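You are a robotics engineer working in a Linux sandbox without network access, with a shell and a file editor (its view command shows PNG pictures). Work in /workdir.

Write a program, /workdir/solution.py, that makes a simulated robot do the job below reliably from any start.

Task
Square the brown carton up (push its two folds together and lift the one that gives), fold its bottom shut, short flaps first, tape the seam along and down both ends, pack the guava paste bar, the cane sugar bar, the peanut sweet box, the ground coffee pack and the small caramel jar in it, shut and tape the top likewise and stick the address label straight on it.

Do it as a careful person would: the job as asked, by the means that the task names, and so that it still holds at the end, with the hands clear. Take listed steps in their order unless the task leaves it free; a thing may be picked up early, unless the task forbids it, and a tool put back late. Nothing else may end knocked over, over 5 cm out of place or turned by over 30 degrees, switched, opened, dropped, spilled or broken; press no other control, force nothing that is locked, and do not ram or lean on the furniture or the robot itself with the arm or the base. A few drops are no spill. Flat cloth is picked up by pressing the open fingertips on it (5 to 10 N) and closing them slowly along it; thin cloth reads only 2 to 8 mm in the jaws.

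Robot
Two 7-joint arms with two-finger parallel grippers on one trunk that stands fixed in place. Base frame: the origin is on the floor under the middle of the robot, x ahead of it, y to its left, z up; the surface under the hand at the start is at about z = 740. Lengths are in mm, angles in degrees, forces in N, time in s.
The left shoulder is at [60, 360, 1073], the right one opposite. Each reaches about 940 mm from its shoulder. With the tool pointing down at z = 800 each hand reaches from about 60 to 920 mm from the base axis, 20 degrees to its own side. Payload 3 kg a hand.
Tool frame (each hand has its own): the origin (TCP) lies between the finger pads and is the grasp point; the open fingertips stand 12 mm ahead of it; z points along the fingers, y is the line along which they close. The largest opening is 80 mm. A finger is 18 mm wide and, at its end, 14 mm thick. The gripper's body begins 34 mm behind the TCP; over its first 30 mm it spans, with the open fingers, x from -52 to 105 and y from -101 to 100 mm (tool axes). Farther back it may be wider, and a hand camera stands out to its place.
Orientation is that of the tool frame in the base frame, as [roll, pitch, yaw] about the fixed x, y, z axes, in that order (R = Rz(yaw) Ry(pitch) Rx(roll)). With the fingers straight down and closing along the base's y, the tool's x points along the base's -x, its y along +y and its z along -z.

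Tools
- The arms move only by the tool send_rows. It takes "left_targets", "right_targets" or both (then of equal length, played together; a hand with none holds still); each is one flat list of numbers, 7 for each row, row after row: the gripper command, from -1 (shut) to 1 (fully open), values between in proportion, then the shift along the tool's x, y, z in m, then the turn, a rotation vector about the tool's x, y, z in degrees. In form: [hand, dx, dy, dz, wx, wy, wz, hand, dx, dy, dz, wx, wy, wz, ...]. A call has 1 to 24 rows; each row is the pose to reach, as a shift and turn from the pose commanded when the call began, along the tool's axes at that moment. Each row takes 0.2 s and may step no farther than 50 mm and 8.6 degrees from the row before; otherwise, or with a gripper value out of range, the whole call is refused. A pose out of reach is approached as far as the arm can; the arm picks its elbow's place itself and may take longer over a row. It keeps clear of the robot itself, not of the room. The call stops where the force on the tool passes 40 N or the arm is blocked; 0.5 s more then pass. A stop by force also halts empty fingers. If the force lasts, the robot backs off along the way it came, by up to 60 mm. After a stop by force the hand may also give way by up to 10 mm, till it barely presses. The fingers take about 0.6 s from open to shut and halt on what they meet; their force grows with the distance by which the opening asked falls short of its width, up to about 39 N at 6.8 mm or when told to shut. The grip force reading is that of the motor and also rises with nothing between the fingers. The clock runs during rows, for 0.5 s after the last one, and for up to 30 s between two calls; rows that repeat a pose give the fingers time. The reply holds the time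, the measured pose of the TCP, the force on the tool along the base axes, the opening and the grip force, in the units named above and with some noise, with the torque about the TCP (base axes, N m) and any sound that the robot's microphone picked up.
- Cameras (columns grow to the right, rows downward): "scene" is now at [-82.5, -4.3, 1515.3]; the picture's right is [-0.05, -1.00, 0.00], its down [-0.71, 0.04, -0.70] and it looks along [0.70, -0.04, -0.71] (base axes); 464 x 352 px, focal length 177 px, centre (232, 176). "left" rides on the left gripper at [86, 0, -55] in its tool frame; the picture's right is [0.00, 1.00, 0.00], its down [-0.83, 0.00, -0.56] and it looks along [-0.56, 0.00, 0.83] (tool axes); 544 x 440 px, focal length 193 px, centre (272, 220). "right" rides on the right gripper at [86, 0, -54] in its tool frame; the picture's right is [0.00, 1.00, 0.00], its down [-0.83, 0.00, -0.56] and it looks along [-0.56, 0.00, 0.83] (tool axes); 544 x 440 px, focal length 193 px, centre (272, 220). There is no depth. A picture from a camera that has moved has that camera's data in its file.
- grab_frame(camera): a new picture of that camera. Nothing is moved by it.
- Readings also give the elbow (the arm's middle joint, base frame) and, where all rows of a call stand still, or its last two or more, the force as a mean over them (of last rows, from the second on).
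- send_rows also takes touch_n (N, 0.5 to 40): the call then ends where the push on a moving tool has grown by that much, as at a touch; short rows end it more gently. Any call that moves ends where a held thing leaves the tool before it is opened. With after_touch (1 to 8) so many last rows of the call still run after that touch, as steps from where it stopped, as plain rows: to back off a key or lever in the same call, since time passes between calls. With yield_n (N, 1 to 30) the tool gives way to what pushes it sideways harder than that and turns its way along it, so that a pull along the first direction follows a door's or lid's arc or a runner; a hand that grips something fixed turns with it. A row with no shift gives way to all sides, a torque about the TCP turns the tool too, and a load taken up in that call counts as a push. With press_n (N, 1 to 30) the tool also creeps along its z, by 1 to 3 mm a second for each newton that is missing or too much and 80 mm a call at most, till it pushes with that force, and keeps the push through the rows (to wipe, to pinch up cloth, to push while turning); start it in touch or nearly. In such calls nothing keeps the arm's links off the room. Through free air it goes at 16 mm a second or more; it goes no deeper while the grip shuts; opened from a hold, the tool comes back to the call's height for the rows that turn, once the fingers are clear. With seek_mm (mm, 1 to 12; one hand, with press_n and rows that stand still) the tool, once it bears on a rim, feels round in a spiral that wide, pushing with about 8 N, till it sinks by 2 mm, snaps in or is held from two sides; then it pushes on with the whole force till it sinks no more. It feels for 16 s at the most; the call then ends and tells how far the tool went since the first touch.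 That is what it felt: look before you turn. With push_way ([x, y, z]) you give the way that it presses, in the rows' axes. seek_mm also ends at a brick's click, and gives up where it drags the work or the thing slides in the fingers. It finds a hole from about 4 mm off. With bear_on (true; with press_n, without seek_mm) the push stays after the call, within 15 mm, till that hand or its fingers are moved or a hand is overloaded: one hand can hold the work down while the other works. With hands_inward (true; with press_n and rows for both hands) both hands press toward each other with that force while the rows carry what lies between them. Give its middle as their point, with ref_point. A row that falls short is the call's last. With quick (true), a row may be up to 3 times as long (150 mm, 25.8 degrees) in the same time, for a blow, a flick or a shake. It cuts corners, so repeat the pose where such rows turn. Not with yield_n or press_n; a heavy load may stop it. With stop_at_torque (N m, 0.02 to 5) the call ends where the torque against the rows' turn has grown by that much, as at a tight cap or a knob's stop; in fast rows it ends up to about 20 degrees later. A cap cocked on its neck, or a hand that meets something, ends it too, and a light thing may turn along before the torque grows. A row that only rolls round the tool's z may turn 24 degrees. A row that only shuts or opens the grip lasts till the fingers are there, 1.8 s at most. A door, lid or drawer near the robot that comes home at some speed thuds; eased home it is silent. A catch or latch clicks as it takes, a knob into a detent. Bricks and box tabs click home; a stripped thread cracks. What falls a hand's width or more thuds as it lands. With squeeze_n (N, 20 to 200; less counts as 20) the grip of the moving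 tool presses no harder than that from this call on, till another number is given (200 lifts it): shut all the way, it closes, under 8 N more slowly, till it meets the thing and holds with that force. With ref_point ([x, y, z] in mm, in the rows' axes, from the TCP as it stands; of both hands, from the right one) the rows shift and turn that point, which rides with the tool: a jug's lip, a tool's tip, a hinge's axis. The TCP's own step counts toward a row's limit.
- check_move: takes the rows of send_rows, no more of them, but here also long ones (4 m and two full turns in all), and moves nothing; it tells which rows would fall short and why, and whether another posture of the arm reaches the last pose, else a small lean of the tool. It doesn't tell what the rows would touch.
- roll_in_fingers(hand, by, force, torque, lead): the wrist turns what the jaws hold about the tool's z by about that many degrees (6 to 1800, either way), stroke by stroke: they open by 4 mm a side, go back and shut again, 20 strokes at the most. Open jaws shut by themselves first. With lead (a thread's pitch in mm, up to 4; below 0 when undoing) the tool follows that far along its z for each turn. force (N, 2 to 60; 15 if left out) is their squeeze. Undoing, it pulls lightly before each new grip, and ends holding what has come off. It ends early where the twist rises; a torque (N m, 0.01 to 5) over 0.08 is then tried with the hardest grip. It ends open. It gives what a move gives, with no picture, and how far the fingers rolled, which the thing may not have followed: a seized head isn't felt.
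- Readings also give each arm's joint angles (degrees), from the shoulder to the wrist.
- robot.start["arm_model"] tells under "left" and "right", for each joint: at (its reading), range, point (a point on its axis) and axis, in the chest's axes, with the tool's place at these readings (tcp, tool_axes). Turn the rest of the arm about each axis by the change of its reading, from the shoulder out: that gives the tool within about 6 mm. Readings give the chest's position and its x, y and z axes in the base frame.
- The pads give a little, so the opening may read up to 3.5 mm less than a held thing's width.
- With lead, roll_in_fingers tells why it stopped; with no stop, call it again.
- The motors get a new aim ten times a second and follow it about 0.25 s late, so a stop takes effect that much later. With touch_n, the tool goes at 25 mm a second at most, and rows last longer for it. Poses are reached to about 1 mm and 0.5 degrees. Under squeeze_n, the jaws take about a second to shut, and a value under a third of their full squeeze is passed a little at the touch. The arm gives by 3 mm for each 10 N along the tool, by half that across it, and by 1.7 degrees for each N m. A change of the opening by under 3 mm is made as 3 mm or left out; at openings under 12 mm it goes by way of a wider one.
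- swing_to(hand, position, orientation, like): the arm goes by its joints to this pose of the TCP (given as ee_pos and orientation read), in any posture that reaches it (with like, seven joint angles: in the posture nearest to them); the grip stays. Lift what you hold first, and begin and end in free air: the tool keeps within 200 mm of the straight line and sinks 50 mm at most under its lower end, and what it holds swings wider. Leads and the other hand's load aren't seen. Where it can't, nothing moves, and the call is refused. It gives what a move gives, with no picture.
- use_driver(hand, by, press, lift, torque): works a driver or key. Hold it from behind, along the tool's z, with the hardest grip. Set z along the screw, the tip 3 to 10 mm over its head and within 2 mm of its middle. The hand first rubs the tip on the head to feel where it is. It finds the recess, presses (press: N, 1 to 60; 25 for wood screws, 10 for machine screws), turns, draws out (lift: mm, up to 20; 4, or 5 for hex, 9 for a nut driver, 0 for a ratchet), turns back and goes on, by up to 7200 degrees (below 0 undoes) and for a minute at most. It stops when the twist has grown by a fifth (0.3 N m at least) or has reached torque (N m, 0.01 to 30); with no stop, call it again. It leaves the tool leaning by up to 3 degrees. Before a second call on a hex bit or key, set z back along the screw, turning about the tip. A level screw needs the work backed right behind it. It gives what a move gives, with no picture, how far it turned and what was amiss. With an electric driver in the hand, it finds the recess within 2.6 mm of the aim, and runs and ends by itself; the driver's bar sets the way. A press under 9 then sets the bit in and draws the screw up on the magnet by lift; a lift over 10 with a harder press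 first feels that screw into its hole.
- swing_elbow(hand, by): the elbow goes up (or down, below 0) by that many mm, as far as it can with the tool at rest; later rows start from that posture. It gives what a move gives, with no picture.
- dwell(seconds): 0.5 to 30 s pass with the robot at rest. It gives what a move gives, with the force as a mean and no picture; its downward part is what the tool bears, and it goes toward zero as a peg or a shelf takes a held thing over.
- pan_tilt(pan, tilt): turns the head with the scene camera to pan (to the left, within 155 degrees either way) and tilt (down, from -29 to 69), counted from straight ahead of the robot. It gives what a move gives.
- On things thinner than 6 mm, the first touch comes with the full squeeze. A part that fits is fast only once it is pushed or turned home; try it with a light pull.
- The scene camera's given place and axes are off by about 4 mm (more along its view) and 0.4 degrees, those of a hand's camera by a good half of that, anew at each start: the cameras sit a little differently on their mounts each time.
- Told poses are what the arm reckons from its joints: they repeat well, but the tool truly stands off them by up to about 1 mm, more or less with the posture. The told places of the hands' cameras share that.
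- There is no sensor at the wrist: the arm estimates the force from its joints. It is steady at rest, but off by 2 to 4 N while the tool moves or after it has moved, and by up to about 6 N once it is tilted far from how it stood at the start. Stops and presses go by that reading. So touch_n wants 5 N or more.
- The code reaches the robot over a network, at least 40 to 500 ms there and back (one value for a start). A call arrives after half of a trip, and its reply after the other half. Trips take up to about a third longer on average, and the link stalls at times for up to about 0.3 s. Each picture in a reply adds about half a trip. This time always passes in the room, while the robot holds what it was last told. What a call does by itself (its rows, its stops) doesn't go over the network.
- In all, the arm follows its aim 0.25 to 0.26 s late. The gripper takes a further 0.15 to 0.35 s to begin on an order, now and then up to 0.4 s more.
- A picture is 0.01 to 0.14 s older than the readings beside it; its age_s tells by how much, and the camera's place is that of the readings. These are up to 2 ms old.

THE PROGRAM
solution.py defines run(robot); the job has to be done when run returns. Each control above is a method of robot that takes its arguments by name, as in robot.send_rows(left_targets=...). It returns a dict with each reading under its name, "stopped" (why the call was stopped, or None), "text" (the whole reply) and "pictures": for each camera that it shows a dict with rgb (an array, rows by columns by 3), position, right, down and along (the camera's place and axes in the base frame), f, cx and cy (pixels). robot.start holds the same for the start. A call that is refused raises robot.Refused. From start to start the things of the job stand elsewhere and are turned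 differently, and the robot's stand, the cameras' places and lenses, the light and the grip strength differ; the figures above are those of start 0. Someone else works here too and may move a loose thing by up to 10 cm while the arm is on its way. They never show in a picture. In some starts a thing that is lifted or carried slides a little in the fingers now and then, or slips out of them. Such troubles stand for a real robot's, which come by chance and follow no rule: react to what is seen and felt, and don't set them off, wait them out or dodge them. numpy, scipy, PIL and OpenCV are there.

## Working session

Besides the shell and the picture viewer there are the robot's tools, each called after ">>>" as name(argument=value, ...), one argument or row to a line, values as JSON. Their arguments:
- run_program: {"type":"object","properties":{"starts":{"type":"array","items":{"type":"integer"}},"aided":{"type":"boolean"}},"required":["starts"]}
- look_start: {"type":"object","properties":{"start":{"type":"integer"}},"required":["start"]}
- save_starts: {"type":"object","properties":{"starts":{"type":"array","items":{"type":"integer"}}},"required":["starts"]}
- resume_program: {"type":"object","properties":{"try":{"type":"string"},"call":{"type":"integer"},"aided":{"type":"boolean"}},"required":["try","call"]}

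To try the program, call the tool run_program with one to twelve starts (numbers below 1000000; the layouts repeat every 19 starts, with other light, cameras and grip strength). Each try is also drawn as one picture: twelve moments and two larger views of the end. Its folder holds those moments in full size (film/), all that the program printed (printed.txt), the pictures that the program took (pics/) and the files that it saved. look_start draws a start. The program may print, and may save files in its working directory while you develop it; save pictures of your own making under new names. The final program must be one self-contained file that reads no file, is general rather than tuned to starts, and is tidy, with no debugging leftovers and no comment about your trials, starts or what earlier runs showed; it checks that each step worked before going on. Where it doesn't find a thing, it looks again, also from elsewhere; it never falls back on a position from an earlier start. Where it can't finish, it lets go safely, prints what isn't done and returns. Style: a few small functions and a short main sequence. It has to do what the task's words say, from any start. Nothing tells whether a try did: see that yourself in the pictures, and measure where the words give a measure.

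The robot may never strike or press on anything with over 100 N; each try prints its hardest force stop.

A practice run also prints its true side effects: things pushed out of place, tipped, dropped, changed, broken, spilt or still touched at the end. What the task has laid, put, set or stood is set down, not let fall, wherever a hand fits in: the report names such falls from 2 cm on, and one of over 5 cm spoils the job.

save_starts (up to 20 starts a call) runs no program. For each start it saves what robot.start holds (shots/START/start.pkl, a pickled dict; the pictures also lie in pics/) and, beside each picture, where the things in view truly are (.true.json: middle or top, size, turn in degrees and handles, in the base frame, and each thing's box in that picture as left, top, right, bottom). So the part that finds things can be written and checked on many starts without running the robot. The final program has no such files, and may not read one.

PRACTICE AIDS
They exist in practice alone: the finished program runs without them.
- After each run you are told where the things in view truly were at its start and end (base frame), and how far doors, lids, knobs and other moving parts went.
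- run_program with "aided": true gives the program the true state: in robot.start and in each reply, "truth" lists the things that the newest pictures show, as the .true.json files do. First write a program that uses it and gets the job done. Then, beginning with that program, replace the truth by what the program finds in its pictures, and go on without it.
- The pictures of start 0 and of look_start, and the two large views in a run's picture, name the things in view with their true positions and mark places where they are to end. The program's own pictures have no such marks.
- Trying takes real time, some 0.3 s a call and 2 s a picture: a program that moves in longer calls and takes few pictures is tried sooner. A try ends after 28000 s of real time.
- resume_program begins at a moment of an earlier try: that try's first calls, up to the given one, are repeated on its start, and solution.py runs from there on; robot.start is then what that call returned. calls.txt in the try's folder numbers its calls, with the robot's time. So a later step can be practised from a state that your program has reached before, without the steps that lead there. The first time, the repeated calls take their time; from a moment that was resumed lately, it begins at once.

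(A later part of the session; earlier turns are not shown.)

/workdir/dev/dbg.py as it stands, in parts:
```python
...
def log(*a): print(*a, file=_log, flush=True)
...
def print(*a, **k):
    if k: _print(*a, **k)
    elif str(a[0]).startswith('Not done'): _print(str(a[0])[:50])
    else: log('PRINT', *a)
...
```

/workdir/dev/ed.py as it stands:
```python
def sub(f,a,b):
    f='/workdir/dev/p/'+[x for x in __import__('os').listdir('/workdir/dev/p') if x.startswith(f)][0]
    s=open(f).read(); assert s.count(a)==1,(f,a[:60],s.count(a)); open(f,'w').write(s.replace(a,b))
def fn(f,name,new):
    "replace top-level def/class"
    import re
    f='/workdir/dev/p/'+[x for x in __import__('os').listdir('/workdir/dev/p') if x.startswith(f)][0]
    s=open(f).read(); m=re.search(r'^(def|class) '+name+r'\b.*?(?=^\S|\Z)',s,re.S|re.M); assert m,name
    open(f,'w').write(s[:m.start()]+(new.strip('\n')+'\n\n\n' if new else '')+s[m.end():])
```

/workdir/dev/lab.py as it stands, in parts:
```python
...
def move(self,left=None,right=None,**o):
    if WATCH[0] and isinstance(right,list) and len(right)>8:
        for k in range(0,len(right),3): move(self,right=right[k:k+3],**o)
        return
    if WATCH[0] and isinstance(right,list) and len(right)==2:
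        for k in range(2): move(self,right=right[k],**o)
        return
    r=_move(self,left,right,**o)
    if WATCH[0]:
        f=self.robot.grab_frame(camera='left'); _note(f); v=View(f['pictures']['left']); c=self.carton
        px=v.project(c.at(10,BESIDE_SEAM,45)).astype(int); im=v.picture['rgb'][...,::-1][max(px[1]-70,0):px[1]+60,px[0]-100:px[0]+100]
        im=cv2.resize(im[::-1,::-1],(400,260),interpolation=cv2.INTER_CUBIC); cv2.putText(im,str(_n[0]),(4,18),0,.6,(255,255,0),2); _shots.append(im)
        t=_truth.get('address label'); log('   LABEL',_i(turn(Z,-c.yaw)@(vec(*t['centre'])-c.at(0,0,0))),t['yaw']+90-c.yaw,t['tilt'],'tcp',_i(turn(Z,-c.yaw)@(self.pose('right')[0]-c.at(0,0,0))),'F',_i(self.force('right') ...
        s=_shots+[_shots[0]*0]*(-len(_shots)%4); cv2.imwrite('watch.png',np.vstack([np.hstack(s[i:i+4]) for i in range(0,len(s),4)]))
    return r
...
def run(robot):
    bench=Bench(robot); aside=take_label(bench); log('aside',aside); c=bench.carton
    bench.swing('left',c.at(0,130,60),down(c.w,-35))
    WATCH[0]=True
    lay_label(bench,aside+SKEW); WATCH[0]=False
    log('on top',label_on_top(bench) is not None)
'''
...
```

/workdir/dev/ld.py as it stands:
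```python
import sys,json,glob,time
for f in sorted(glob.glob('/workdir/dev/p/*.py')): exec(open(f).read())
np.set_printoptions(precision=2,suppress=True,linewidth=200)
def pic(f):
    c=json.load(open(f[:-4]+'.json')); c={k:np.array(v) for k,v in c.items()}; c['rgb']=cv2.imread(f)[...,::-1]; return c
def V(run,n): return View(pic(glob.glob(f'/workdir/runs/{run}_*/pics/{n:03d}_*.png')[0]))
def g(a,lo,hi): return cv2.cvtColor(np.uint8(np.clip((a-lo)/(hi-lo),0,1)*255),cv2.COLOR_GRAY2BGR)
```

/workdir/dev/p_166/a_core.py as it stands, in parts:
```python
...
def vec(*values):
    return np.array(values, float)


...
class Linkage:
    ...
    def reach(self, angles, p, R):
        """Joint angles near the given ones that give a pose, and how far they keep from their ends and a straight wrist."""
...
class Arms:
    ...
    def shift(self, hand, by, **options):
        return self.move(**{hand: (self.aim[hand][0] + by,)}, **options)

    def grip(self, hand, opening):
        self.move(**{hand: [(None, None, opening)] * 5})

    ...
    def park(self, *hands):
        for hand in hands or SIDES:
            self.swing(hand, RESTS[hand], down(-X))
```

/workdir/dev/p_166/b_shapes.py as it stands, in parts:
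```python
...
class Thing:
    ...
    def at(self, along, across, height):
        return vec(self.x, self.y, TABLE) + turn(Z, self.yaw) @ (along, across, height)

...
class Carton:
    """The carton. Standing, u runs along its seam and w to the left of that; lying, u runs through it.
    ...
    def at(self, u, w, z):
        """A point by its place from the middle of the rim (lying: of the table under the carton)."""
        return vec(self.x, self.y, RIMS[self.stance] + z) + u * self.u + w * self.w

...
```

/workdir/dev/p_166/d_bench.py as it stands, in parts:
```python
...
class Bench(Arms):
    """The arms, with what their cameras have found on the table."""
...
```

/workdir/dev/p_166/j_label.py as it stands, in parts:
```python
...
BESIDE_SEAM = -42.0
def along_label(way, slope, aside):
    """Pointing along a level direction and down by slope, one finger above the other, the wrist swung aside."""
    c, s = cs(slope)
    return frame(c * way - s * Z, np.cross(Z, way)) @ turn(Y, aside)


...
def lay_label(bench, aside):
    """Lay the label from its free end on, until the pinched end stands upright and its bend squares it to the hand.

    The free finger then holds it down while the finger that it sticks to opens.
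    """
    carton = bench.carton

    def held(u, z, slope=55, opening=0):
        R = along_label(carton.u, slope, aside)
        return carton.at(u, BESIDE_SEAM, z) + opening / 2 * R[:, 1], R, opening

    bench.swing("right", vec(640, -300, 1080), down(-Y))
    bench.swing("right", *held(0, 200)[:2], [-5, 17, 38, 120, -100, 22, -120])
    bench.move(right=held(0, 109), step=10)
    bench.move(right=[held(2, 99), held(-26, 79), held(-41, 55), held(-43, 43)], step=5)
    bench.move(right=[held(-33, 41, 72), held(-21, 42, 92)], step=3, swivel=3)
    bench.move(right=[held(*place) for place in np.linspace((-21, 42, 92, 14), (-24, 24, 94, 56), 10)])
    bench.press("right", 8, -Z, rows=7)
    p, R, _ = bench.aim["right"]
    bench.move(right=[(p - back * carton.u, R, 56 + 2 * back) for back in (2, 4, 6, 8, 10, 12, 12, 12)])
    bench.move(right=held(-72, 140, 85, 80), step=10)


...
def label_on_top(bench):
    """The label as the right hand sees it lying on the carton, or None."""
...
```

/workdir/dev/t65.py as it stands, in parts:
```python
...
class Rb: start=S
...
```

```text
truly, at the start (base frame, mm): brown carton middle [652.0, 232.0, 742.0], turned -78.0 degrees; guava paste bar middle [625.0, 439.0, 756.0], turned -43.0 degrees; brown carton inside top [609.0, 223.0, 828.0], turned -78.0 degrees; cane sugar bar middle [886.0, 426.0, 754.0], turned 6.0 degrees; peanut sweet box middle [636.0, 630.0, 757.0], turned -101.0 degrees; ground coffee pack middle [807.0, 594.0, 759.0], turned -158.0 degrees; small caramel jar middle [554.0, 548.0, 770.0], turned 88.0 degrees; address label middle [765.0, -436.0, 815.0], turned -51.0 degrees; brown carton back bottom flap middle [596.0, 47.0, 752.0], turned to 0.0 degrees (shut 90.0, open 0.0); brown carton back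 wall middle [687.0, 66.0, 752.0], turned to 178.0 degrees (shut 90.0, open 0.0); brown carton front bottom flap middle [561.0, 213.0, 742.0], turned to 0.0 degrees (shut 90.0, open 0.0); brown carton left bottom flap middle [557.0, 248.0, 749.0], turned to 0.0 degrees (shut 90.0, open 0.0); brown carton back top flap middle [779.0, 85.0, 752.0], turned to 0.0 degrees (shut 90.0, open 0.0); red tape gun middle [714.0, -205.0, 769.0], turned 12.0 degrees; brown carton left wall middle [645.0, 267.0, 749.0], turned to 2.0 degrees (shut 90.0, open 0.0)
truly, at the end (base frame, mm): brown carton middle [575.0, -47.0, 792.0], turned 139.0 degrees; address label middle [598.0, -3.0, 845.0], turned -131.0 degrees; brown carton right top flap middle [571.0, 72.0, 839.0], turned to 89.9 degrees (shut 90.0, open 0.0); label feeder middle [785.0, -419.0, 777.0], turned -51.0 degrees; red tape gun middle [714.0, -209.0, 769.0], turned 11.0 degrees; brown carton back top flap middle [658.0, 55.0, 843.0], turned to 90.0 degrees (shut 90.0, open 0.0); brown carton right wall middle [538.0, 100.0, 792.0], turned to 88.8 degrees (shut 90.0, open 0.0); brown carton back wall middle [686.0, 87.0, 792.0], turned to 91.3 degrees (shut 90.0, open 0.0); brown carton left top flap middle [690.0, -31.0, 839.0], turned to 89.9 degrees (shut 90.0, open 0.0); brown carton front top flap middle [604.0, -14.0, 843.0], turned to 90.1 degrees (shut 90.0, open 0.0); brown carton left wall middle [723.0, -59.0, 792.0], turned to 88.8 degrees (shut 90.0, open 0.0)
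truly, parts that move: brown carton back bottom flap turns from 90 (shut) to 0 (open) degrees: 0 at the start, -89.4 to 90.3 on the way, 90 at the end; brown carton back wall turns from 90 (shut) to 0 (open) degrees: 178 at the start, 45 to 178 on the way, 91.3 at the end; brown carton front bottom flap turns from 90 (shut) to 0 (open) degrees: 0 at the start, -109.7 to 90.3 on the way, 90 at the end; brown carton left bottom flap turns from 90 (shut) to 0 (open) degrees: 0 at the start, 0 to 123.5 on the way, 89.7 at the end; brown carton back top flap turns from 90 (shut) to 0 (open) degrees: 0 at the start, -110 to 90.3 on the way, 90 at the end; brown carton left wall turns from 90 (shut) to 0 (open) degrees: 2 at the start, 2 to 135 on the way, 88.8 at the end; brown carton left top flap turns from 90 (shut) to 0 (open) degrees: 0 at the start, -100.2 to 126.2 on the way, 89.9 at the end; brown carton front top flap turns from 90 (shut) to 0 (open) degrees: 0 at the start, -89.6 to 90.3 on the way, 90.1 at the end
Trouble at 'find the things': not to be seen: small caramel jar

start 188: the program ran to its end; ended at 1141 s after 577 calls; force stops 0; side effects: none; picture: runs/166_start188/film.png
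truly, at the start (base frame, mm): brown carton middle [710.0, 75.0, 742.0], turned -90.0 degrees; guava paste bar middle [888.0, 256.0, 756.0], turned 135.0 degrees; brown carton inside top [665.0, 75.0, 828.0], turned -90.0 degrees; cane sugar bar middle [648.0, 271.0, 754.0], turned -12.0 degrees; peanut sweet box middle [821.0, 438.0, 757.0], turned -116.0 degrees; ground coffee pack middle [712.0, 410.0, 759.0], turned -14.0 degrees; small caramel jar middle [658.0, 490.0, 770.0], turned -168.0 degrees; address label middle [695.0, -485.0, 815.0], turned -90.0 degrees; brown carton back bottom flap middle [616.0, -95.0, 752.0], turned to 0.0 degrees (shut 90.0, open 0.0); brown carton right bottom flap middle [620.0, -130.0, 745.0], turned to -0.0 degrees (shut 90.0, open 0.0); brown carton front bottom flap middle [616.0, 75.0, 742.0], turned to 0.0 degrees (shut 90.0, open 0.0); brown carton left bottom flap middle [620.0, 110.0, 749.0], turned to 0.0 degrees (shut 90.0, open 0.0); brown carton back wall middle [710.0, -95.0, 752.0], turned to 178.0 degrees (shut 90.0, open 0.0); brown carton left wall middle [710.0, 110.0, 749.0], turned to 2.0 degrees (shut 90.0, open 0.0); brown carton back top flap middle [804.0, -95.0, 752.0], turned to 0.0 degrees (shut 90.0, open 0.0); red tape gun middle [724.0, -316.0, 769.0], turned 2.0 degrees
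truly, at the end (base frame, mm): brown carton middle [566.0, -93.0, 792.0], turned 140.0 degrees; address label middle [618.0, -75.0, 845.0], turned -130.0 degrees; red tape gun middle [723.0, -316.0, 769.0], turned 2.0 degrees; brown carton left top flap middle [679.0, -75.0, 839.0], turned to 89.9 degrees (shut 90.0, open 0.0); label feeder middle [721.0, -485.0, 777.0], turned -90.0 degrees; brown carton front top flap middle [594.0, -60.0, 843.0], turned to 90.1 degrees (shut 90.0, open 0.0); brown carton left wall middle [713.0, -102.0, 792.0], turned to 87.9 degrees (shut 90.0, open 0.0); brown carton right top flap middle [560.0, 27.0, 839.0], turned to 89.9 degrees (shut 90.0, open 0.0); brown carton back top flap middle [645.0, 11.0, 843.0], turned to 90.1 degrees (shut 90.0, open 0.0); brown carton back wall middle [672.0, 45.0, 792.0], turned to 92.1 degrees (shut 90.0, open 0.0); brown carton right wall middle [526.0, 53.0, 792.0], turned to 87.9 degrees (shut 90.0, open 0.0)
truly, parts that move: brown carton back bottom flap turns from 90 (shut) to 0 (open) degrees: 0 at the start, -89.8 to 90.3 on the way, 90 at the end; brown carton right bottom flap turns from 90 (shut) to 0 (open) degrees: -0 at the start, -0 to 124.6 on the way, 89.7 at the end; brown carton front bottom flap turns from 90 (shut) to 0 (open) degrees: 0 at the start, -109.1 to 90.3 on the way, 90 at the end; brown carton left bottom flap turns from 90 (shut) to 0 (open) degrees: 0 at the start, 0 to 123.3 on the way, 89.7 at the end; brown carton back wall turns from 90 (shut) to 0 (open) degrees: 178 at the start, 45 to 178 on the way, 92.1 at the end; brown carton left wall turns from 90 (shut) to 0 (open) degrees: 2 at the start, 2 to 135 on the way, 87.9 at the end; brown carton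 back top flap turns from 90 (shut) to 0 (open) degrees: 0 at the start, -109.5 to 90.3 on the way, 90.1 at the end; brown carton left top flap turns from 90 (shut) to 0 (open) degrees: 0 at the start, -100.2 to 125.6 on the way, 89.9 at the end
Trouble at 'pack the guava paste bar': it slipped out of the fingers
Trouble at 'pack the guava paste bar': the fingers have missed

start 192: the program ran to its end; ended at 1470 s after 694 calls; force stops 0; side effects: none; picture: runs/166_start192/film.png
truly, at the start (base frame, mm): brown carton middle [710.0, -25.0, 742.0], turned -90.0 degrees; guava paste bar middle [610.0, 180.0, 756.0], turned -88.0 degrees; brown carton inside top [665.0, -25.0, 828.0], turned -90.0 degrees; cane sugar bar middle [729.0, 157.0, 754.0], turned 79.0 degrees; peanut sweet box middle [841.0, 340.0, 757.0], turned -168.0 degrees; ground coffee pack middle [698.0, 369.0, 759.0], turned -10.0 degrees; small caramel jar middle [868.0, 136.0, 770.0], turned -170.0 degrees; address label middle [695.0, -585.0, 815.0], turned -90.0 degrees; brown carton back bottom flap middle [616.0, -195.0, 752.0], turned to 0.0 degrees (shut 90.0, open 0.0); brown carton front bottom flap middle [616.0, -25.0, 742.0], turned to 0.0 degrees (shut 90.0, open 0.0); brown carton left bottom flap middle [620.0, 10.0, 749.0], turned to 0.0 degrees (shut 90.0, open 0.0); brown carton back wall middle [710.0, -195.0, 752.0], turned to 178.0 degrees (shut 90.0, open 0.0); brown carton left wall middle [710.0, 10.0, 749.0], turned to 2.0 degrees (shut 90.0, open 0.0); brown carton back top flap middle [804.0, -195.0, 752.0], turned to 0.0 degrees (shut 90.0, open 0.0); brown carton front top flap middle [804.0, -25.0, 742.0], turned to 0.0 degrees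 (shut 90.0, open 0.0); brown carton left top flap middle [800.0, 10.0, 749.0], turned to 0.0 degrees (shut 90.0, open 0.0)
truly, at the end (base frame, mm): brown carton middle [568.0, -96.0, 792.0], turned 134.0 degrees; address label middle [604.0, -98.0, 845.0], turned -158.0 degrees; red tape gun middle [680.0, -424.0, 769.0], turned -10.0 degrees; brown carton left top flap middle [685.0, -91.0, 839.0], turned to 89.9 degrees (shut 90.0, open 0.0); brown carton front top flap middle [599.0, -66.0, 843.0], turned to 90.2 degrees (shut 90.0, open 0.0); brown carton left wall middle [716.0, -122.0, 792.0], turned to 89.7 degrees (shut 90.0, open 0.0); brown carton right top flap middle [575.0, 21.0, 839.0], turned to 89.9 degrees (shut 90.0, open 0.0); brown carton back top flap middle [661.0, -4.0, 843.0], turned to 90.0 degrees (shut 90.0, open 0.0); brown carton right wall middle [545.0, 52.0, 792.0], turned to 89.7 degrees (shut 90.0, open 0.0); label feeder middle [721.0, -585.0, 777.0], turned -90.0 degrees; brown carton back wall middle [692.0, 26.0, 792.0], turned to 90.3 degrees (shut 90.0, open 0.0)
truly, parts that move: brown carton back bottom flap turns from 90 (shut) to 0 (open) degrees: 0 at the start, -89.8 to 90.3 on the way, 90 at the end; brown carton front bottom flap turns from 90 (shut) to 0 (open) degrees: 0 at the start, -108.2 to 90.3 on the way, 90 at the end; brown carton left bottom flap turns from 90 (shut) to 0 (open) degrees: 0 at the start, 0 to 124.2 on the way, 89.7 at the end; brown carton back wall turns from 90 (shut) to 0 (open) degrees: 178 at the start, 45 to 178 on the way, 90.3 at the end; brown carton left wall turns from 90 (shut) to 0 (open) degrees: 2 at the start, 2 to 135 on the way, 89.7 at the end; brown carton back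 top flap turns from 90 (shut) to 0 (open) degrees: 0 at the start, -109.4 to 90.3 on the way, 90 at the end; brown carton front top flap turns from 90 (shut) to 0 (open) degrees: 0 at the start, -89.2 to 90.3 on the way, 90.2 at the end; brown carton left top flap turns from 90 (shut) to 0 (open) degrees: 0 at the start, -99.8 to 125.7 on the way, 89.9 at the end
Trouble at 'make room': it slipped out of the fingers
Trouble at 'turn the carton over': it slipped out of the fingers
Trouble at 'press the label on': the label does not lie straight on the carton
Trouble at 'press the label on': the carton does not look as it should
Trouble at 'press the label on': the carton does not look as it should
Trouble at 'press the label on': the carton does not look as it should
Trouble at 'press the label on': the carton does not look as it should
Trouble at 'press the label on': the carton does not look as it should
Trouble at 'press the label on': the carton does not look as it should
Trouble at 'press the label on': the carton does not look as it should
Not done: press the label on; put the gun back

start 193: the program ran to its end; ended at 1125 s after 545 calls; force stops 0; side effects: none; picture: runs/166_start193/film.png
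truly, at the start (base frame, mm): brown carton middle [710.0, 25.0, 742.0], turned -90.0 degrees; guava paste bar middle [640.0, 247.0, 756.0], turned 70.0 degrees; brown carton inside top [665.0, 25.0, 828.0], turned -90.0 degrees; cane sugar bar middle [889.0, 184.0, 754.0], turned 103.0 degrees; peanut sweet box middle [727.0, 263.0, 757.0], turned 109.0 degrees; ground coffee pack middle [784.0, 404.0, 759.0], turned -85.0 degrees; small caramel jar middle [615.0, 386.0, 770.0], turned -27.0 degrees; address label middle [695.0, -535.0, 815.0], turned -90.0 degrees; brown carton back bottom flap middle [616.0, -145.0, 752.0], turned to 0.0 degrees (shut 90.0, open 0.0); brown carton back wall middle [710.0, -145.0, 752.0], turned to 178.0 degrees (shut 90.0, open 0.0); brown carton back top flap middle [804.0, -145.0, 752.0], turned to 0.0 degrees (shut 90.0, open 0.0); red tape gun middle [724.0, -366.0, 769.0], turned 2.0 degrees; brown carton front bottom flap middle [616.0, 25.0, 742.0], turned to 0.0 degrees (shut 90.0, open 0.0); brown carton left bottom flap middle [620.0, 60.0, 749.0], turned to 0.0 degrees (shut 90.0, open 0.0); brown carton left wall middle [710.0, 60.0, 749.0], turned to 2.0 degrees (shut 90.0, open 0.0); brown carton front top flap middle [804.0, 25.0, 742.0], turned to 0.0 degrees (shut 90.0, open 0.0)
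truly, at the end (base frame, mm): brown carton middle [575.0, -93.0, 792.0], turned 136.0 degrees; address label middle [606.0, -60.0, 845.0], turned -134.0 degrees; red tape gun middle [722.0, -367.0, 769.0], turned 2.0 degrees; brown carton left top flap middle [689.0, -83.0, 839.0], turned to 89.9 degrees (shut 90.0, open 0.0); brown carton front top flap middle [605.0, -61.0, 843.0], turned to 90.1 degrees (shut 90.0, open 0.0); brown carton left wall middle [721.0, -112.0, 792.0], turned to 87.8 degrees (shut 90.0, open 0.0); label feeder middle [721.0, -535.0, 777.0], turned -90.0 degrees; brown carton right top flap middle [577.0, 28.0, 839.0], turned to 89.9 degrees (shut 90.0, open 0.0); brown carton back top flap middle [661.0, 6.0, 843.0], turned to 90.0 degrees (shut 90.0, open 0.0); brown carton right wall middle [545.0, 56.0, 792.0], turned to 87.8 degrees (shut 90.0, open 0.0); brown carton back wall middle [691.0, 37.0, 792.0], turned to 92.2 degrees (shut 90.0, open 0.0)
truly, parts that move: brown carton back bottom flap turns from 90 (shut) to 0 (open) degrees: 0 at the start, -90.2 to 90.4 on the way, 90 at the end; brown carton back wall turns from 90 (shut) to 0 (open) degrees: 178 at the start, 45 to 178 on the way, 92.2 at the end; brown carton back top flap turns from 90 (shut) to 0 (open) degrees: 0 at the start, -109.4 to 90.3 on the way, 90 at the end; brown carton front bottom flap turns from 90 (shut) to 0 (open) degrees: 0 at the start, -108.1 to 90.3 on the way, 90 at the end; brown carton left bottom flap turns from 90 (shut) to 0 (open) degrees: 0 at the start, 0 to 123.8 on the way, 89.7 at the end; brown carton left wall turns from 90 (shut) to 0 (open) degrees: 2 at the start, 2 to 135 on the way, 87.8 at the end; brown carton front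 top flap turns from 90 (shut) to 0 (open) degrees: 0 at the start, -90.2 to 90.3 on the way, 90.1 at the end; brown carton left top flap turns from 90 (shut) to 0 (open) degrees: 0 at the start, -100.5 to 126.9 on the way, 89.9 at the end

start 194: the program ran to its end; ended at 1029 s after 497 calls; force stops 0; side effects: none; picture: runs/166_start194/film.png
truly, at the start (base frame, mm): guava paste bar middle [705.0, 369.0, 756.0], turned -170.0 degrees; brown carton inside top [665.0, 175.0, 828.0], turned -90.0 degrees; cane sugar bar middle [699.0, 594.0, 754.0], turned -83.0 degrees; peanut sweet box middle [860.0, 403.0, 757.0], turned -34.0 degrees; ground coffee pack middle [831.0, 554.0, 759.0], turned 152.0 degrees; small caramel jar middle [570.0, 477.0, 770.0], turned -170.0 degrees; address label middle [695.0, -385.0, 815.0], turned -90.0 degrees; brown carton back bottom flap middle [616.0, 5.0, 752.0], turned to 0.0 degrees (shut 90.0, open 0.0); brown carton back wall middle [710.0, 5.0, 752.0], turned to 178.0 degrees (shut 90.0, open 0.0); brown carton front bottom flap middle [616.0, 175.0, 742.0], turned to 0.0 degrees (shut 90.0, open 0.0); red tape gun middle [724.0, -216.0, 769.0], turned 2.0 degrees; brown carton left bottom flap middle [620.0, 210.0, 749.0], turned to 0.0 degrees (shut 90.0, open 0.0); brown carton back top flap middle [804.0, 5.0, 752.0], turned to 0.0 degrees (shut 90.0, open 0.0)
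truly, at the end (base frame, mm): brown carton middle [575.0, -25.0, 792.0], turned 140.0 degrees; address label middle [609.0, 2.0, 845.0], turned -129.0 degrees; label feeder middle [721.0, -385.0, 777.0], turned -90.0 degrees; brown carton right top flap middle [569.0, 96.0, 839.0], turned to 89.9 degrees (shut 90.0, open 0.0); brown carton back top flap middle [654.0, 79.0, 843.0], turned to 90.0 degrees (shut 90.0, open 0.0); red tape gun middle [723.0, -216.0, 769.0], turned 3.0 degrees; brown carton right wall middle [535.0, 122.0, 792.0], turned to 87.9 degrees (shut 90.0, open 0.0); brown carton back wall middle [682.0, 112.0, 792.0], turned to 92.1 degrees (shut 90.0, open 0.0); brown carton front top flap middle [603.0, 8.0, 843.0], turned to 90.1 degrees (shut 90.0, open 0.0); brown carton left top flap middle [688.0, -8.0, 839.0], turned to 89.9 degrees (shut 90.0, open 0.0); brown carton left wall middle [722.0, -34.0, 792.0], turned to 87.9 degrees (shut 90.0, open 0.0)
truly, parts that move: brown carton back bottom flap turns from 90 (shut) to 0 (open) degrees: 0 at the start, -89.6 to 90.3 on the way, 90 at the end; brown carton back wall turns from 90 (shut) to 0 (open) degrees: 178 at the start, 45 to 178 on the way, 92.1 at the end; brown carton front bottom flap turns from 90 (shut) to 0 (open) degrees: 0 at the start, -113.4 to 90.3 on the way, 90 at the end; brown carton left bottom flap turns from 90 (shut) to 0 (open) degrees: 0 at the start, 0 to 124.2 on the way, 89.7 at the end; brown carton back top flap turns from 90 (shut) to 0 (open) degrees: 0 at the start, -112.7 to 90.3 on the way, 90 at the end; brown carton left wall turns from 90 (shut) to 0 (open) degrees: 2 at the start, 2 to 135 on the way, 87.9 at the end; brown carton left top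 flap turns from 90 (shut) to 0 (open) degrees: 0 at the start, -98.9 to 123.2 on the way, 89.9 at the end; brown carton front top flap turns from 90 (shut) to 0 (open) degrees: 0 at the start, -90.6 to 90.3 on the way, 90.1 at the end

start 195: the program ran to its end; ended at 1109 s after 539 calls; force stops 0; side effects: none; picture: runs/166_start195/film.png
truly, at the start (base frame, mm): brown carton middle [708.0, 8.0, 742.0], turned -80.0 degrees; guava paste bar middle [644.0, 219.0, 756.0], turned -94.0 degrees; brown carton inside top [664.0, 0.0, 828.0], turned -80.0 degrees; cane sugar bar middle [749.0, 217.0, 754.0], turned 169.0 degrees; peanut sweet box middle [934.0, 243.0, 757.0], turned -67.0 degrees; ground coffee pack middle [765.0, 371.0, 759.0], turned -84.0 degrees; small caramel jar middle [865.0, 455.0, 770.0], turned -39.0 degrees; address label middle [665.0, -553.0, 815.0], turned -117.0 degrees; brown carton back bottom flap middle [645.0, -176.0, 752.0], turned to 0.0 degrees (shut 90.0, open 0.0); brown carton back wall middle [737.0, -159.0, 752.0], turned to 178.0 degrees (shut 90.0, open 0.0); brown carton front bottom flap middle [615.0, -8.0, 742.0], turned to 0.0 degrees (shut 90.0, open 0.0); brown carton left bottom flap middle [613.0, 27.0, 749.0], turned to 0.0 degrees (shut 90.0, open 0.0); brown carton back top flap middle [830.0, -143.0, 752.0], turned to 0.0 degrees (shut 90.0, open 0.0); red tape gun middle [766.0, -328.0, 769.0], turned -9.0 degrees; brown carton left wall middle [701.0, 43.0, 749.0], turned to 2.0 degrees (shut 90.0, open 0.0); brown carton front top flap middle [800.0, 25.0, 742.0], turned to 0.0 degrees (shut 90.0, open 0.0)
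truly, at the end (base frame, mm): brown carton middle [575.0, -90.0, 792.0], turned 140.0 degrees; address label middle [602.0, -53.0, 845.0], turned -130.0 degrees; brown carton left top flap middle [689.0, -74.0, 839.0], turned to 89.9 degrees (shut 90.0, open 0.0); red tape gun middle [768.0, -329.0, 769.0], turned -10.0 degrees; brown carton front top flap middle [603.0, -57.0, 843.0], turned to 90.2 degrees (shut 90.0, open 0.0); brown carton left wall middle [723.0, -101.0, 792.0], turned to 88.7 degrees (shut 90.0, open 0.0); brown carton right top flap middle [570.0, 29.0, 839.0], turned to 89.9 degrees (shut 90.0, open 0.0); label feeder middle [688.0, -565.0, 777.0], turned -117.0 degrees; brown carton back top flap middle [656.0, 12.0, 843.0], turned to 90.0 degrees (shut 90.0, open 0.0); brown carton right wall middle [536.0, 56.0, 792.0], turned to 88.7 degrees (shut 90.0, open 0.0); brown carton back wall middle [684.0, 45.0, 792.0], turned to 91.3 degrees (shut 90.0, open 0.0)
truly, parts that move: brown carton back bottom flap turns from 90 (shut) to 0 (open) degrees: 0 at the start, -89.6 to 90.3 on the way, 90 at the end; brown carton back wall turns from 90 (shut) to 0 (open) degrees: 178 at the start, 45 to 178 on the way, 91.3 at the end; brown carton front bottom flap turns from 90 (shut) to 0 (open) degrees: 0 at the start, -108.7 to 90.3 on the way, 90 at the end; brown carton left bottom flap turns from 90 (shut) to 0 (open) degrees: 0 at the start, 0 to 124.1 on the way, 89.7 at the end; brown carton back top flap turns from 90 (shut) to 0 (open) degrees: 0 at the start, -108.4 to 90.3 on the way, 90 at the end; brown carton left wall turns from 90 (shut) to 0 (open) degrees: 2 at the start, 2 to 135 on the way, 88.7 at the end; brown carton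 front top flap turns from 90 (shut) to 0 (open) degrees: 0 at the start, -89.6 to 90.3 on the way, 90.2 at the end; brown carton left top flap turns from 90 (shut) to 0 (open) degrees: 0 at the start, -99.1 to 125.8 on the way, 89.9 at the end
Trouble at 'pack the peanut sweet box': it slipped out of the fingers
```

```bash
cd /workdir/dev; ./ver.py 166 0 6; cp /tmp/v.png /tmp/v1.png; ./ver.py 166 6 12
```

```text
(no output)
```

View /tmp/v1.png

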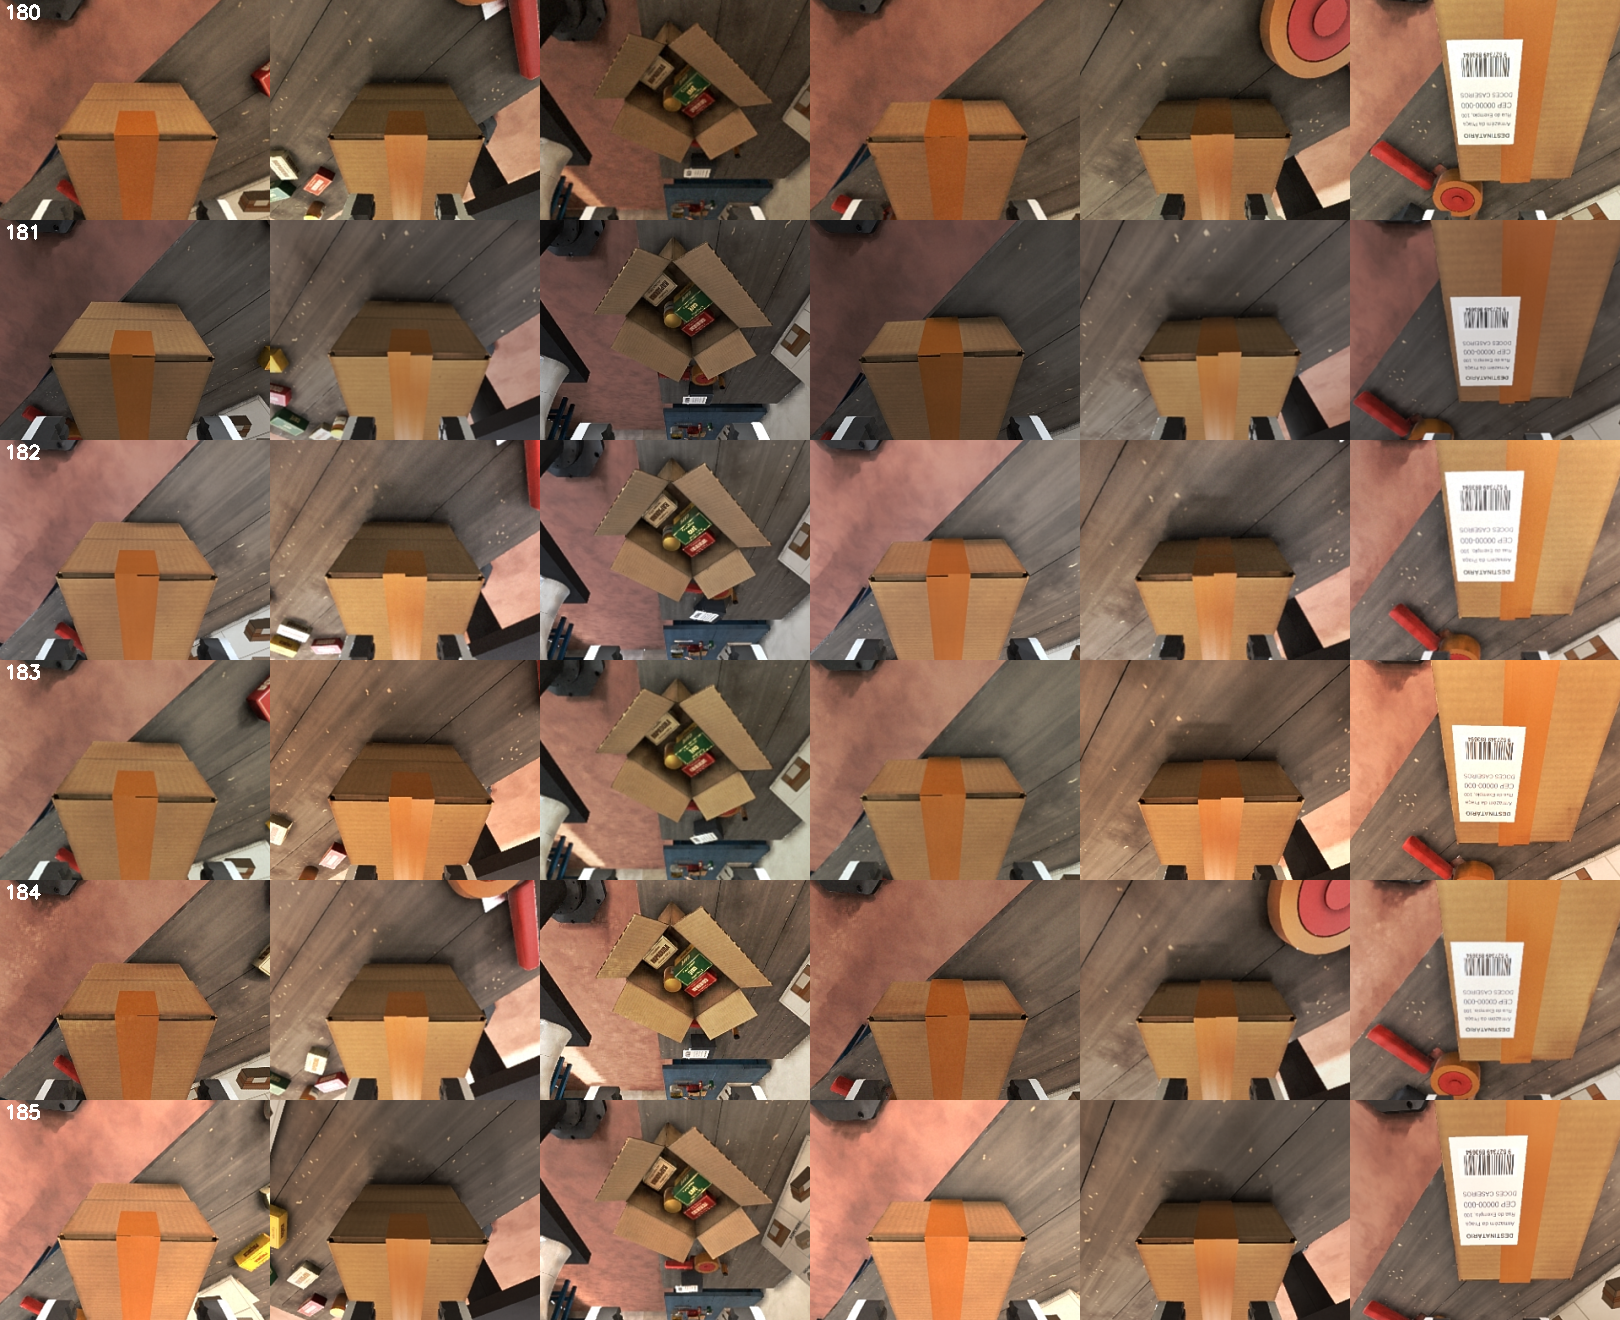

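View /tmp/v.png

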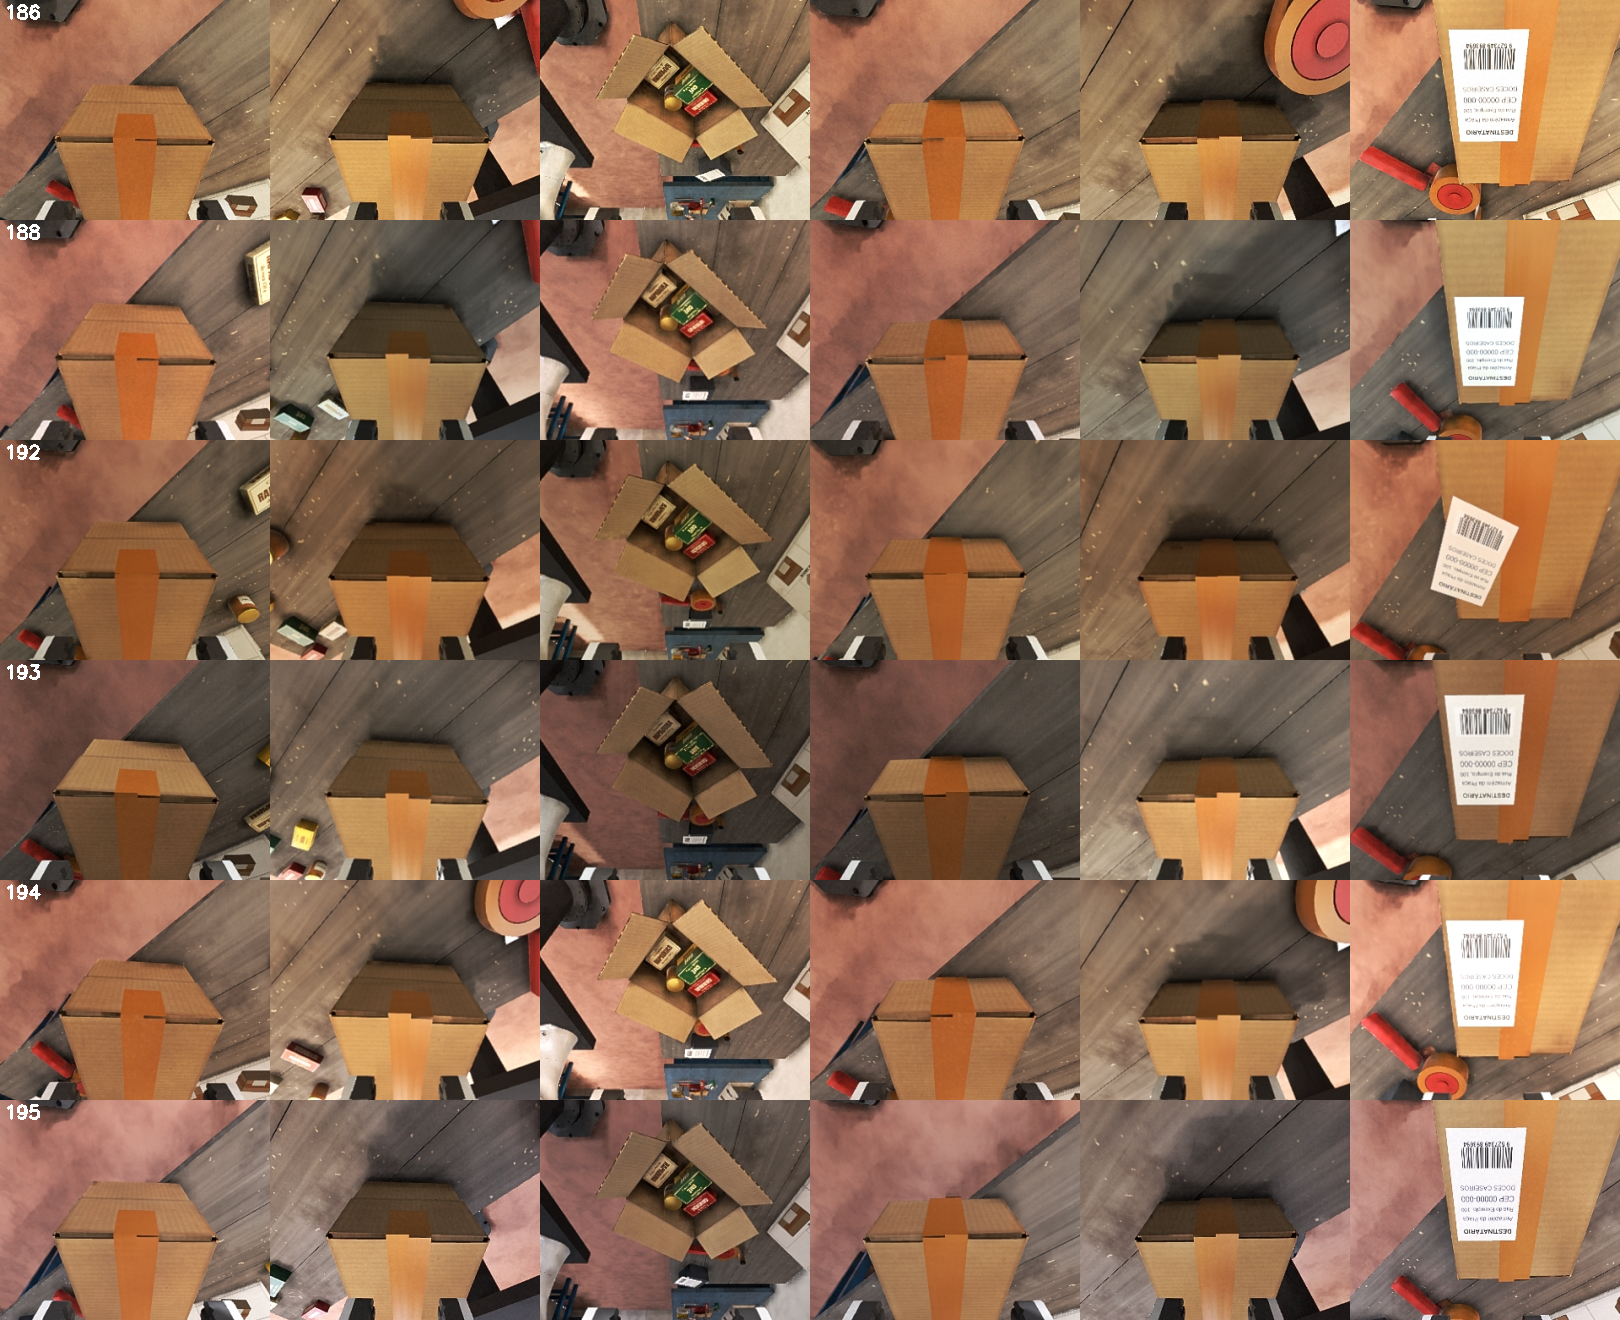

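```bash
cd /workdir/dev; cat > /tmp/e.py <<'E'
from ed import sub
sub('j_','''    The free finger then holds it down while the finger that it sticks to opens.
''','''    Barely open, so that it cannot spring away, the fingers slide down that end and press the label on.
    The front finger then holds it down while the one that it sticks to opens.
''')
sub('j_','''    def held(u, z, slope=55, opening=0):
        R = along_label(carton.u, slope, aside)
''','''    def held(u, z, slope=55, swung=aside, opening=0):
        R = along_label(carton.u, slope, swung)
''')
sub('j_','''    bench.move(right=[held(*place) for place in np.linspace((-21, 42, 92, 14), (-24, 24, 94, 56), 10)])
''','''    bench.move(right=[held(-21, 42, 92, aside, 5)] * 4 + [held(-21, 21, 93, 0, 5)], step=3, swivel=3)
''')
sub('j_','''    bench.move(right=[(p - back * carton.u, R, 56 + 2 * back) for back in (2, 4, 6, 8, 10, 12, 12, 12)])
    bench.move(right=held(-72, 140, 85, 80), step=10)
''','''    bench.move(right=[(p - back * carton.u, R, 9 + 2 * back) for back in (*range(0, 32, 2), 32, 32)])
    bench.shift("right", 120 * Z, step=10)
''')
E
PYTHONPATH=. python3 /tmp/e.py; cat > t69.py <<'E'
exec(open('t65.py').read().split('for k in (2,3,0)')[0])
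B=Bench(Rb()); Lr=B.linkage['right']; print(Lr.low,Lr.high); Lr.low[4],Lr.high[4]=-170,170
for y,yaw in ((-30,-47),(0,-40),(82,-37)):
  for a in (16,32,48):
    c=Carton(626,y,yaw,'upright'); q=vec(-5, 17, 38, 120, -100, 22, -120); ms=[]
    for u,z,s,b in [(0,200,55,a),(0,109,55,a),(-43,43,55,a),(-33,41,72,a),(-21,42,92,a),(-21,35,92,a*.66),(-21,28,92,a*.33),(-21,21,93,0),(-53,14,93,0),(-53,134,93,0)]:
        q,m=Lr.reach(q,c.at(u,BESIDE_SEAM,z),along_label(c.u,s,b)); ms.append(round(m))
    print(y,yaw,a,ms,q.round())
E
python3 t69.py; python3 - <<'E'
s=open('/workdir/dev/lab.py').read()
s=s.replace("len(right)>8:\n        for k in range(0,len(right),3): move(self,right=right[k:k+3],**o)","len(right)>4:\n        for k in range(0,len(right),4): move(self,right=right[k:k+4],**o)")
s=s.replace("    log('on top',label_on_top(bench) is not None)","    bench.park('left'); bench.grip('right',0); log('on top',label_on_top(bench) is not None)")
open('/workdir/dev/lab.py','w').write(s)
E
./lab.py 418 628.25,3.375,-42.44 0
```

```text
[-164.  -99. -164.   37. -105.  -33. -209.] [164.  99. 164. 174. 105. 179. 119.]
-30 -47 16 [51, 50, 53, 39, 33, 41, 41, 40, 43, 37] [ -21.   29.   60.  111.  -26.   57. -172.]
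-30 -47 32 [31, 36, 44, 27, 11, 26, 42, 42, 45, 39] [ -24.   31.   64.  111.  -30.   58. -170.]
-30 -47 48 [20, 31, 30, 22, 12, 13, -13, -38, -35, -47] [  51.   58.  -42.   54. -142.  -80.  -26.]
0 -40 16 [48, 47, 49, 37, 34, 35, 35, 33, 37, 31] [ -16.   30.   57.  108.  -26.   58. -178.]
0 -40 32 [28, 32, 40, 23, 13, 30, 41, 38, 41, 36] [ -21.   35.   65.  108.  -33.   61. -173.]
0 -40 48 [17, 26, 24, 19, 9, 10, -14, -42, -37, -51] [  46.   62.  -33.   42. -148.  -84.  -26.]
82 -37 16 [52, 51, 52, 42, 38, 37, 36, 34, 37, 34] [  -1.   37.   51.   96.  -28.   63. -175.]
82 -37 32 [36, 37, 42, 28, 20, 36, 43, 39, 42, 38] [  -7.   43.   61.   95.  -37.   66. -171.]
82 -37 48 [23, 31, 30, 26, 9, 1, -26, -90, -90, -90] [ 22.  80. -86. -37. -84. -97.   8.]
```

>>> resume_program(
  try="149_start165",
  call=418,
  aided=true,
)

```text
start 165: the program ran to its end; ended at 924 s after 49 calls; force stops 0; side effects: none; picture: runs/167_start165/film.png
truly, at the start (base frame, mm): guava paste bar middle [599.0, 365.0, 756.0], turned -108.0 degrees; brown carton inside top [665.0, 125.0, 828.0], turned -90.0 degrees; cane sugar bar middle [688.0, 309.0, 754.0], turned -69.0 degrees; peanut sweet box middle [890.0, 330.0, 757.0], turned -9.0 degrees; ground coffee pack middle [736.0, 512.0, 759.0], turned 178.0 degrees; small caramel jar middle [615.0, 477.0, 770.0], turned -46.0 degrees; address label middle [695.0, -435.0, 815.0], turned -90.0 degrees; brown carton back bottom flap middle [616.0, -45.0, 752.0], turned to 0.0 degrees (shut 90.0, open 0.0); brown carton back wall middle [710.0, -45.0, 752.0], turned to 178.0 degrees (shut 90.0, open 0.0); brown carton front bottom flap middle [616.0, 125.0, 742.0], turned to 0.0 degrees (shut 90.0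, open 0.0); red tape gun middle [724.0, -266.0, 769.0], turned 2.0 degrees; brown carton back top flap middle [804.0, -45.0, 752.0], turned to 0.0 degrees (shut 90.0, open 0.0); brown carton left bottom flap middle [620.0, 160.0, 749.0], turned to 0.0 degrees (shut 90.0, open 0.0); brown carton left wall middle [710.0, 160.0, 749.0], turned to 2.0 degrees (shut 90.0, open 0.0); brown carton front top flap middle [804.0, 125.0, 742.0], turned to 0.0 degrees (shut 90.0, open 0.0); brown carton left top flap middle [800.0, 160.0, 749.0], turned to 0.0 degrees (shut 90.0, open 0.0)
truly, at the end (base frame, mm): brown carton middle [569.0, -59.0, 792.0], turned 138.0 degrees; address label middle [601.0, -28.0, 846.0], turned -133.0 degrees; brown carton front top flap middle [598.0, -27.0, 843.0], turned to 90.2 degrees (shut 90.0, open 0.0); brown carton left top flap middle [685.0, -47.0, 839.0], turned to 89.9 degrees (shut 90.0, open 0.0); brown carton back top flap middle [656.0, 38.0, 843.0], turned to 90.1 degrees (shut 90.0, open 0.0); brown carton right top flap middle [569.0, 59.0, 839.0], turned to 89.9 degrees (shut 90.0, open 0.0); brown carton left wall middle [717.0, -76.0, 792.0], turned to 89.7 degrees (shut 90.0, open 0.0); brown carton back wall middle [685.0, 70.0, 792.0], turned to 90.3 degrees (shut 90.0, open 0.0); brown carton right wall middle [537.0, 88.0, 792.0], turned to 89.7 degrees (shut 90.0, open 0.0); red tape gun middle [685.0, -244.0, 769.0], turned 2.0 degrees; label feeder middle [721.0, -435.0, 777.0], turned -90.0 degrees
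truly, parts that move: brown carton back bottom flap turns from 90 (shut) to 0 (open) degrees: 0 at the start, 0 to 90 on the way, 90 at the end; brown carton back wall turns from 90 (shut) to 0 (open) degrees: 178 at the start, 90.3 to 178 on the way, 90.3 at the end; brown carton front bottom flap turns from 90 (shut) to 0 (open) degrees: 0 at the start, 0 to 0 on the way, 0 at the end; brown carton back top flap turns from 90 (shut) to 0 (open) degrees: 0 at the start, 0 to 90.3 on the way, 90.1 at the end; brown carton left bottom flap turns from 90 (shut) to 0 (open) degrees: 0 at the start, 0 to 0 on the way, 0 at the end; brown carton left wall turns from 90 (shut) to 0 (open) degrees: 2 at the start, 2 to 89.7 on the way, 89.7 at the end; brown carton front top flap turns from 90 (shut) to 0 (open) degrees: 0 at the start, 0 to 90.2 on the way, 90.2 at the end; brown carton left top flap turns from 90 (shut) to 0 (open) degrees: 0 at the start, 0 to 90 on the way, 89.9 at the end
```

```bash
cd /workdir/dev; grep -h 'LABEL\|on top' /workdir/runs/167_start165/log.txt; cp /workdir/runs/167_start165/watch.png /tmp/a.png
```

```text
   LABEL [26 -39 63] -0.5600000000000023 63 tcp [0 -42 109] F [0 0 -2]
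   LABEL [3 -39 24] 0.4399999999999977 20 tcp [-42 -42 43] F [1 0 -3]
   LABEL [10 -41 24] -0.5600000000000023 12 tcp [-33 -43 42] F [1 -2 -3]
   LABEL [15 -40 24] 0.4399999999999977 9 tcp [-22 -42 42] F [0 -1 -1]
   LABEL [19 -40 24] -0.5600000000000023 9 tcp [-19 -43 42] F [0 -1 -2]
   LABEL [18 -41 22] -0.5600000000000023 4 tcp [-19 -42 21] F [1 -3 -1]
   LABEL [17 -42 22] -0.5600000000000023 4 tcp [-19 -43 17] F [0 -5 9]
   LABEL [18 -41 22] -0.5600000000000023 4 tcp [-18 -41 16] F [-1 -5 12]
   LABEL [9 -41 19] -0.5600000000000023 4 tcp [-21 -41 16] F [4 -7 10]
   LABEL [4 -42 14] -0.5600000000000023 4 tcp [-28 -41 17] F [6 -5 9]
   LABEL [1 -42 3] -0.5600000000000023 4 tcp [-37 -41 17] F [5 -8 9]
   LABEL [1 -42 3] -0.5600000000000023 4 tcp [-44 -41 17] F [6 -8 9]
   LABEL [1 -42 3] -0.5600000000000023 4 tcp [-46 -41 17] F [7 -7 10]
   LABEL [1 -42 3] -0.5600000000000023 4 tcp [-47 -41 17] F [7 -7 10]
   LABEL [1 -42 3] -0.5600000000000023 4 tcp [-50 -42 132] F [1 -2 -1]
on top True
```

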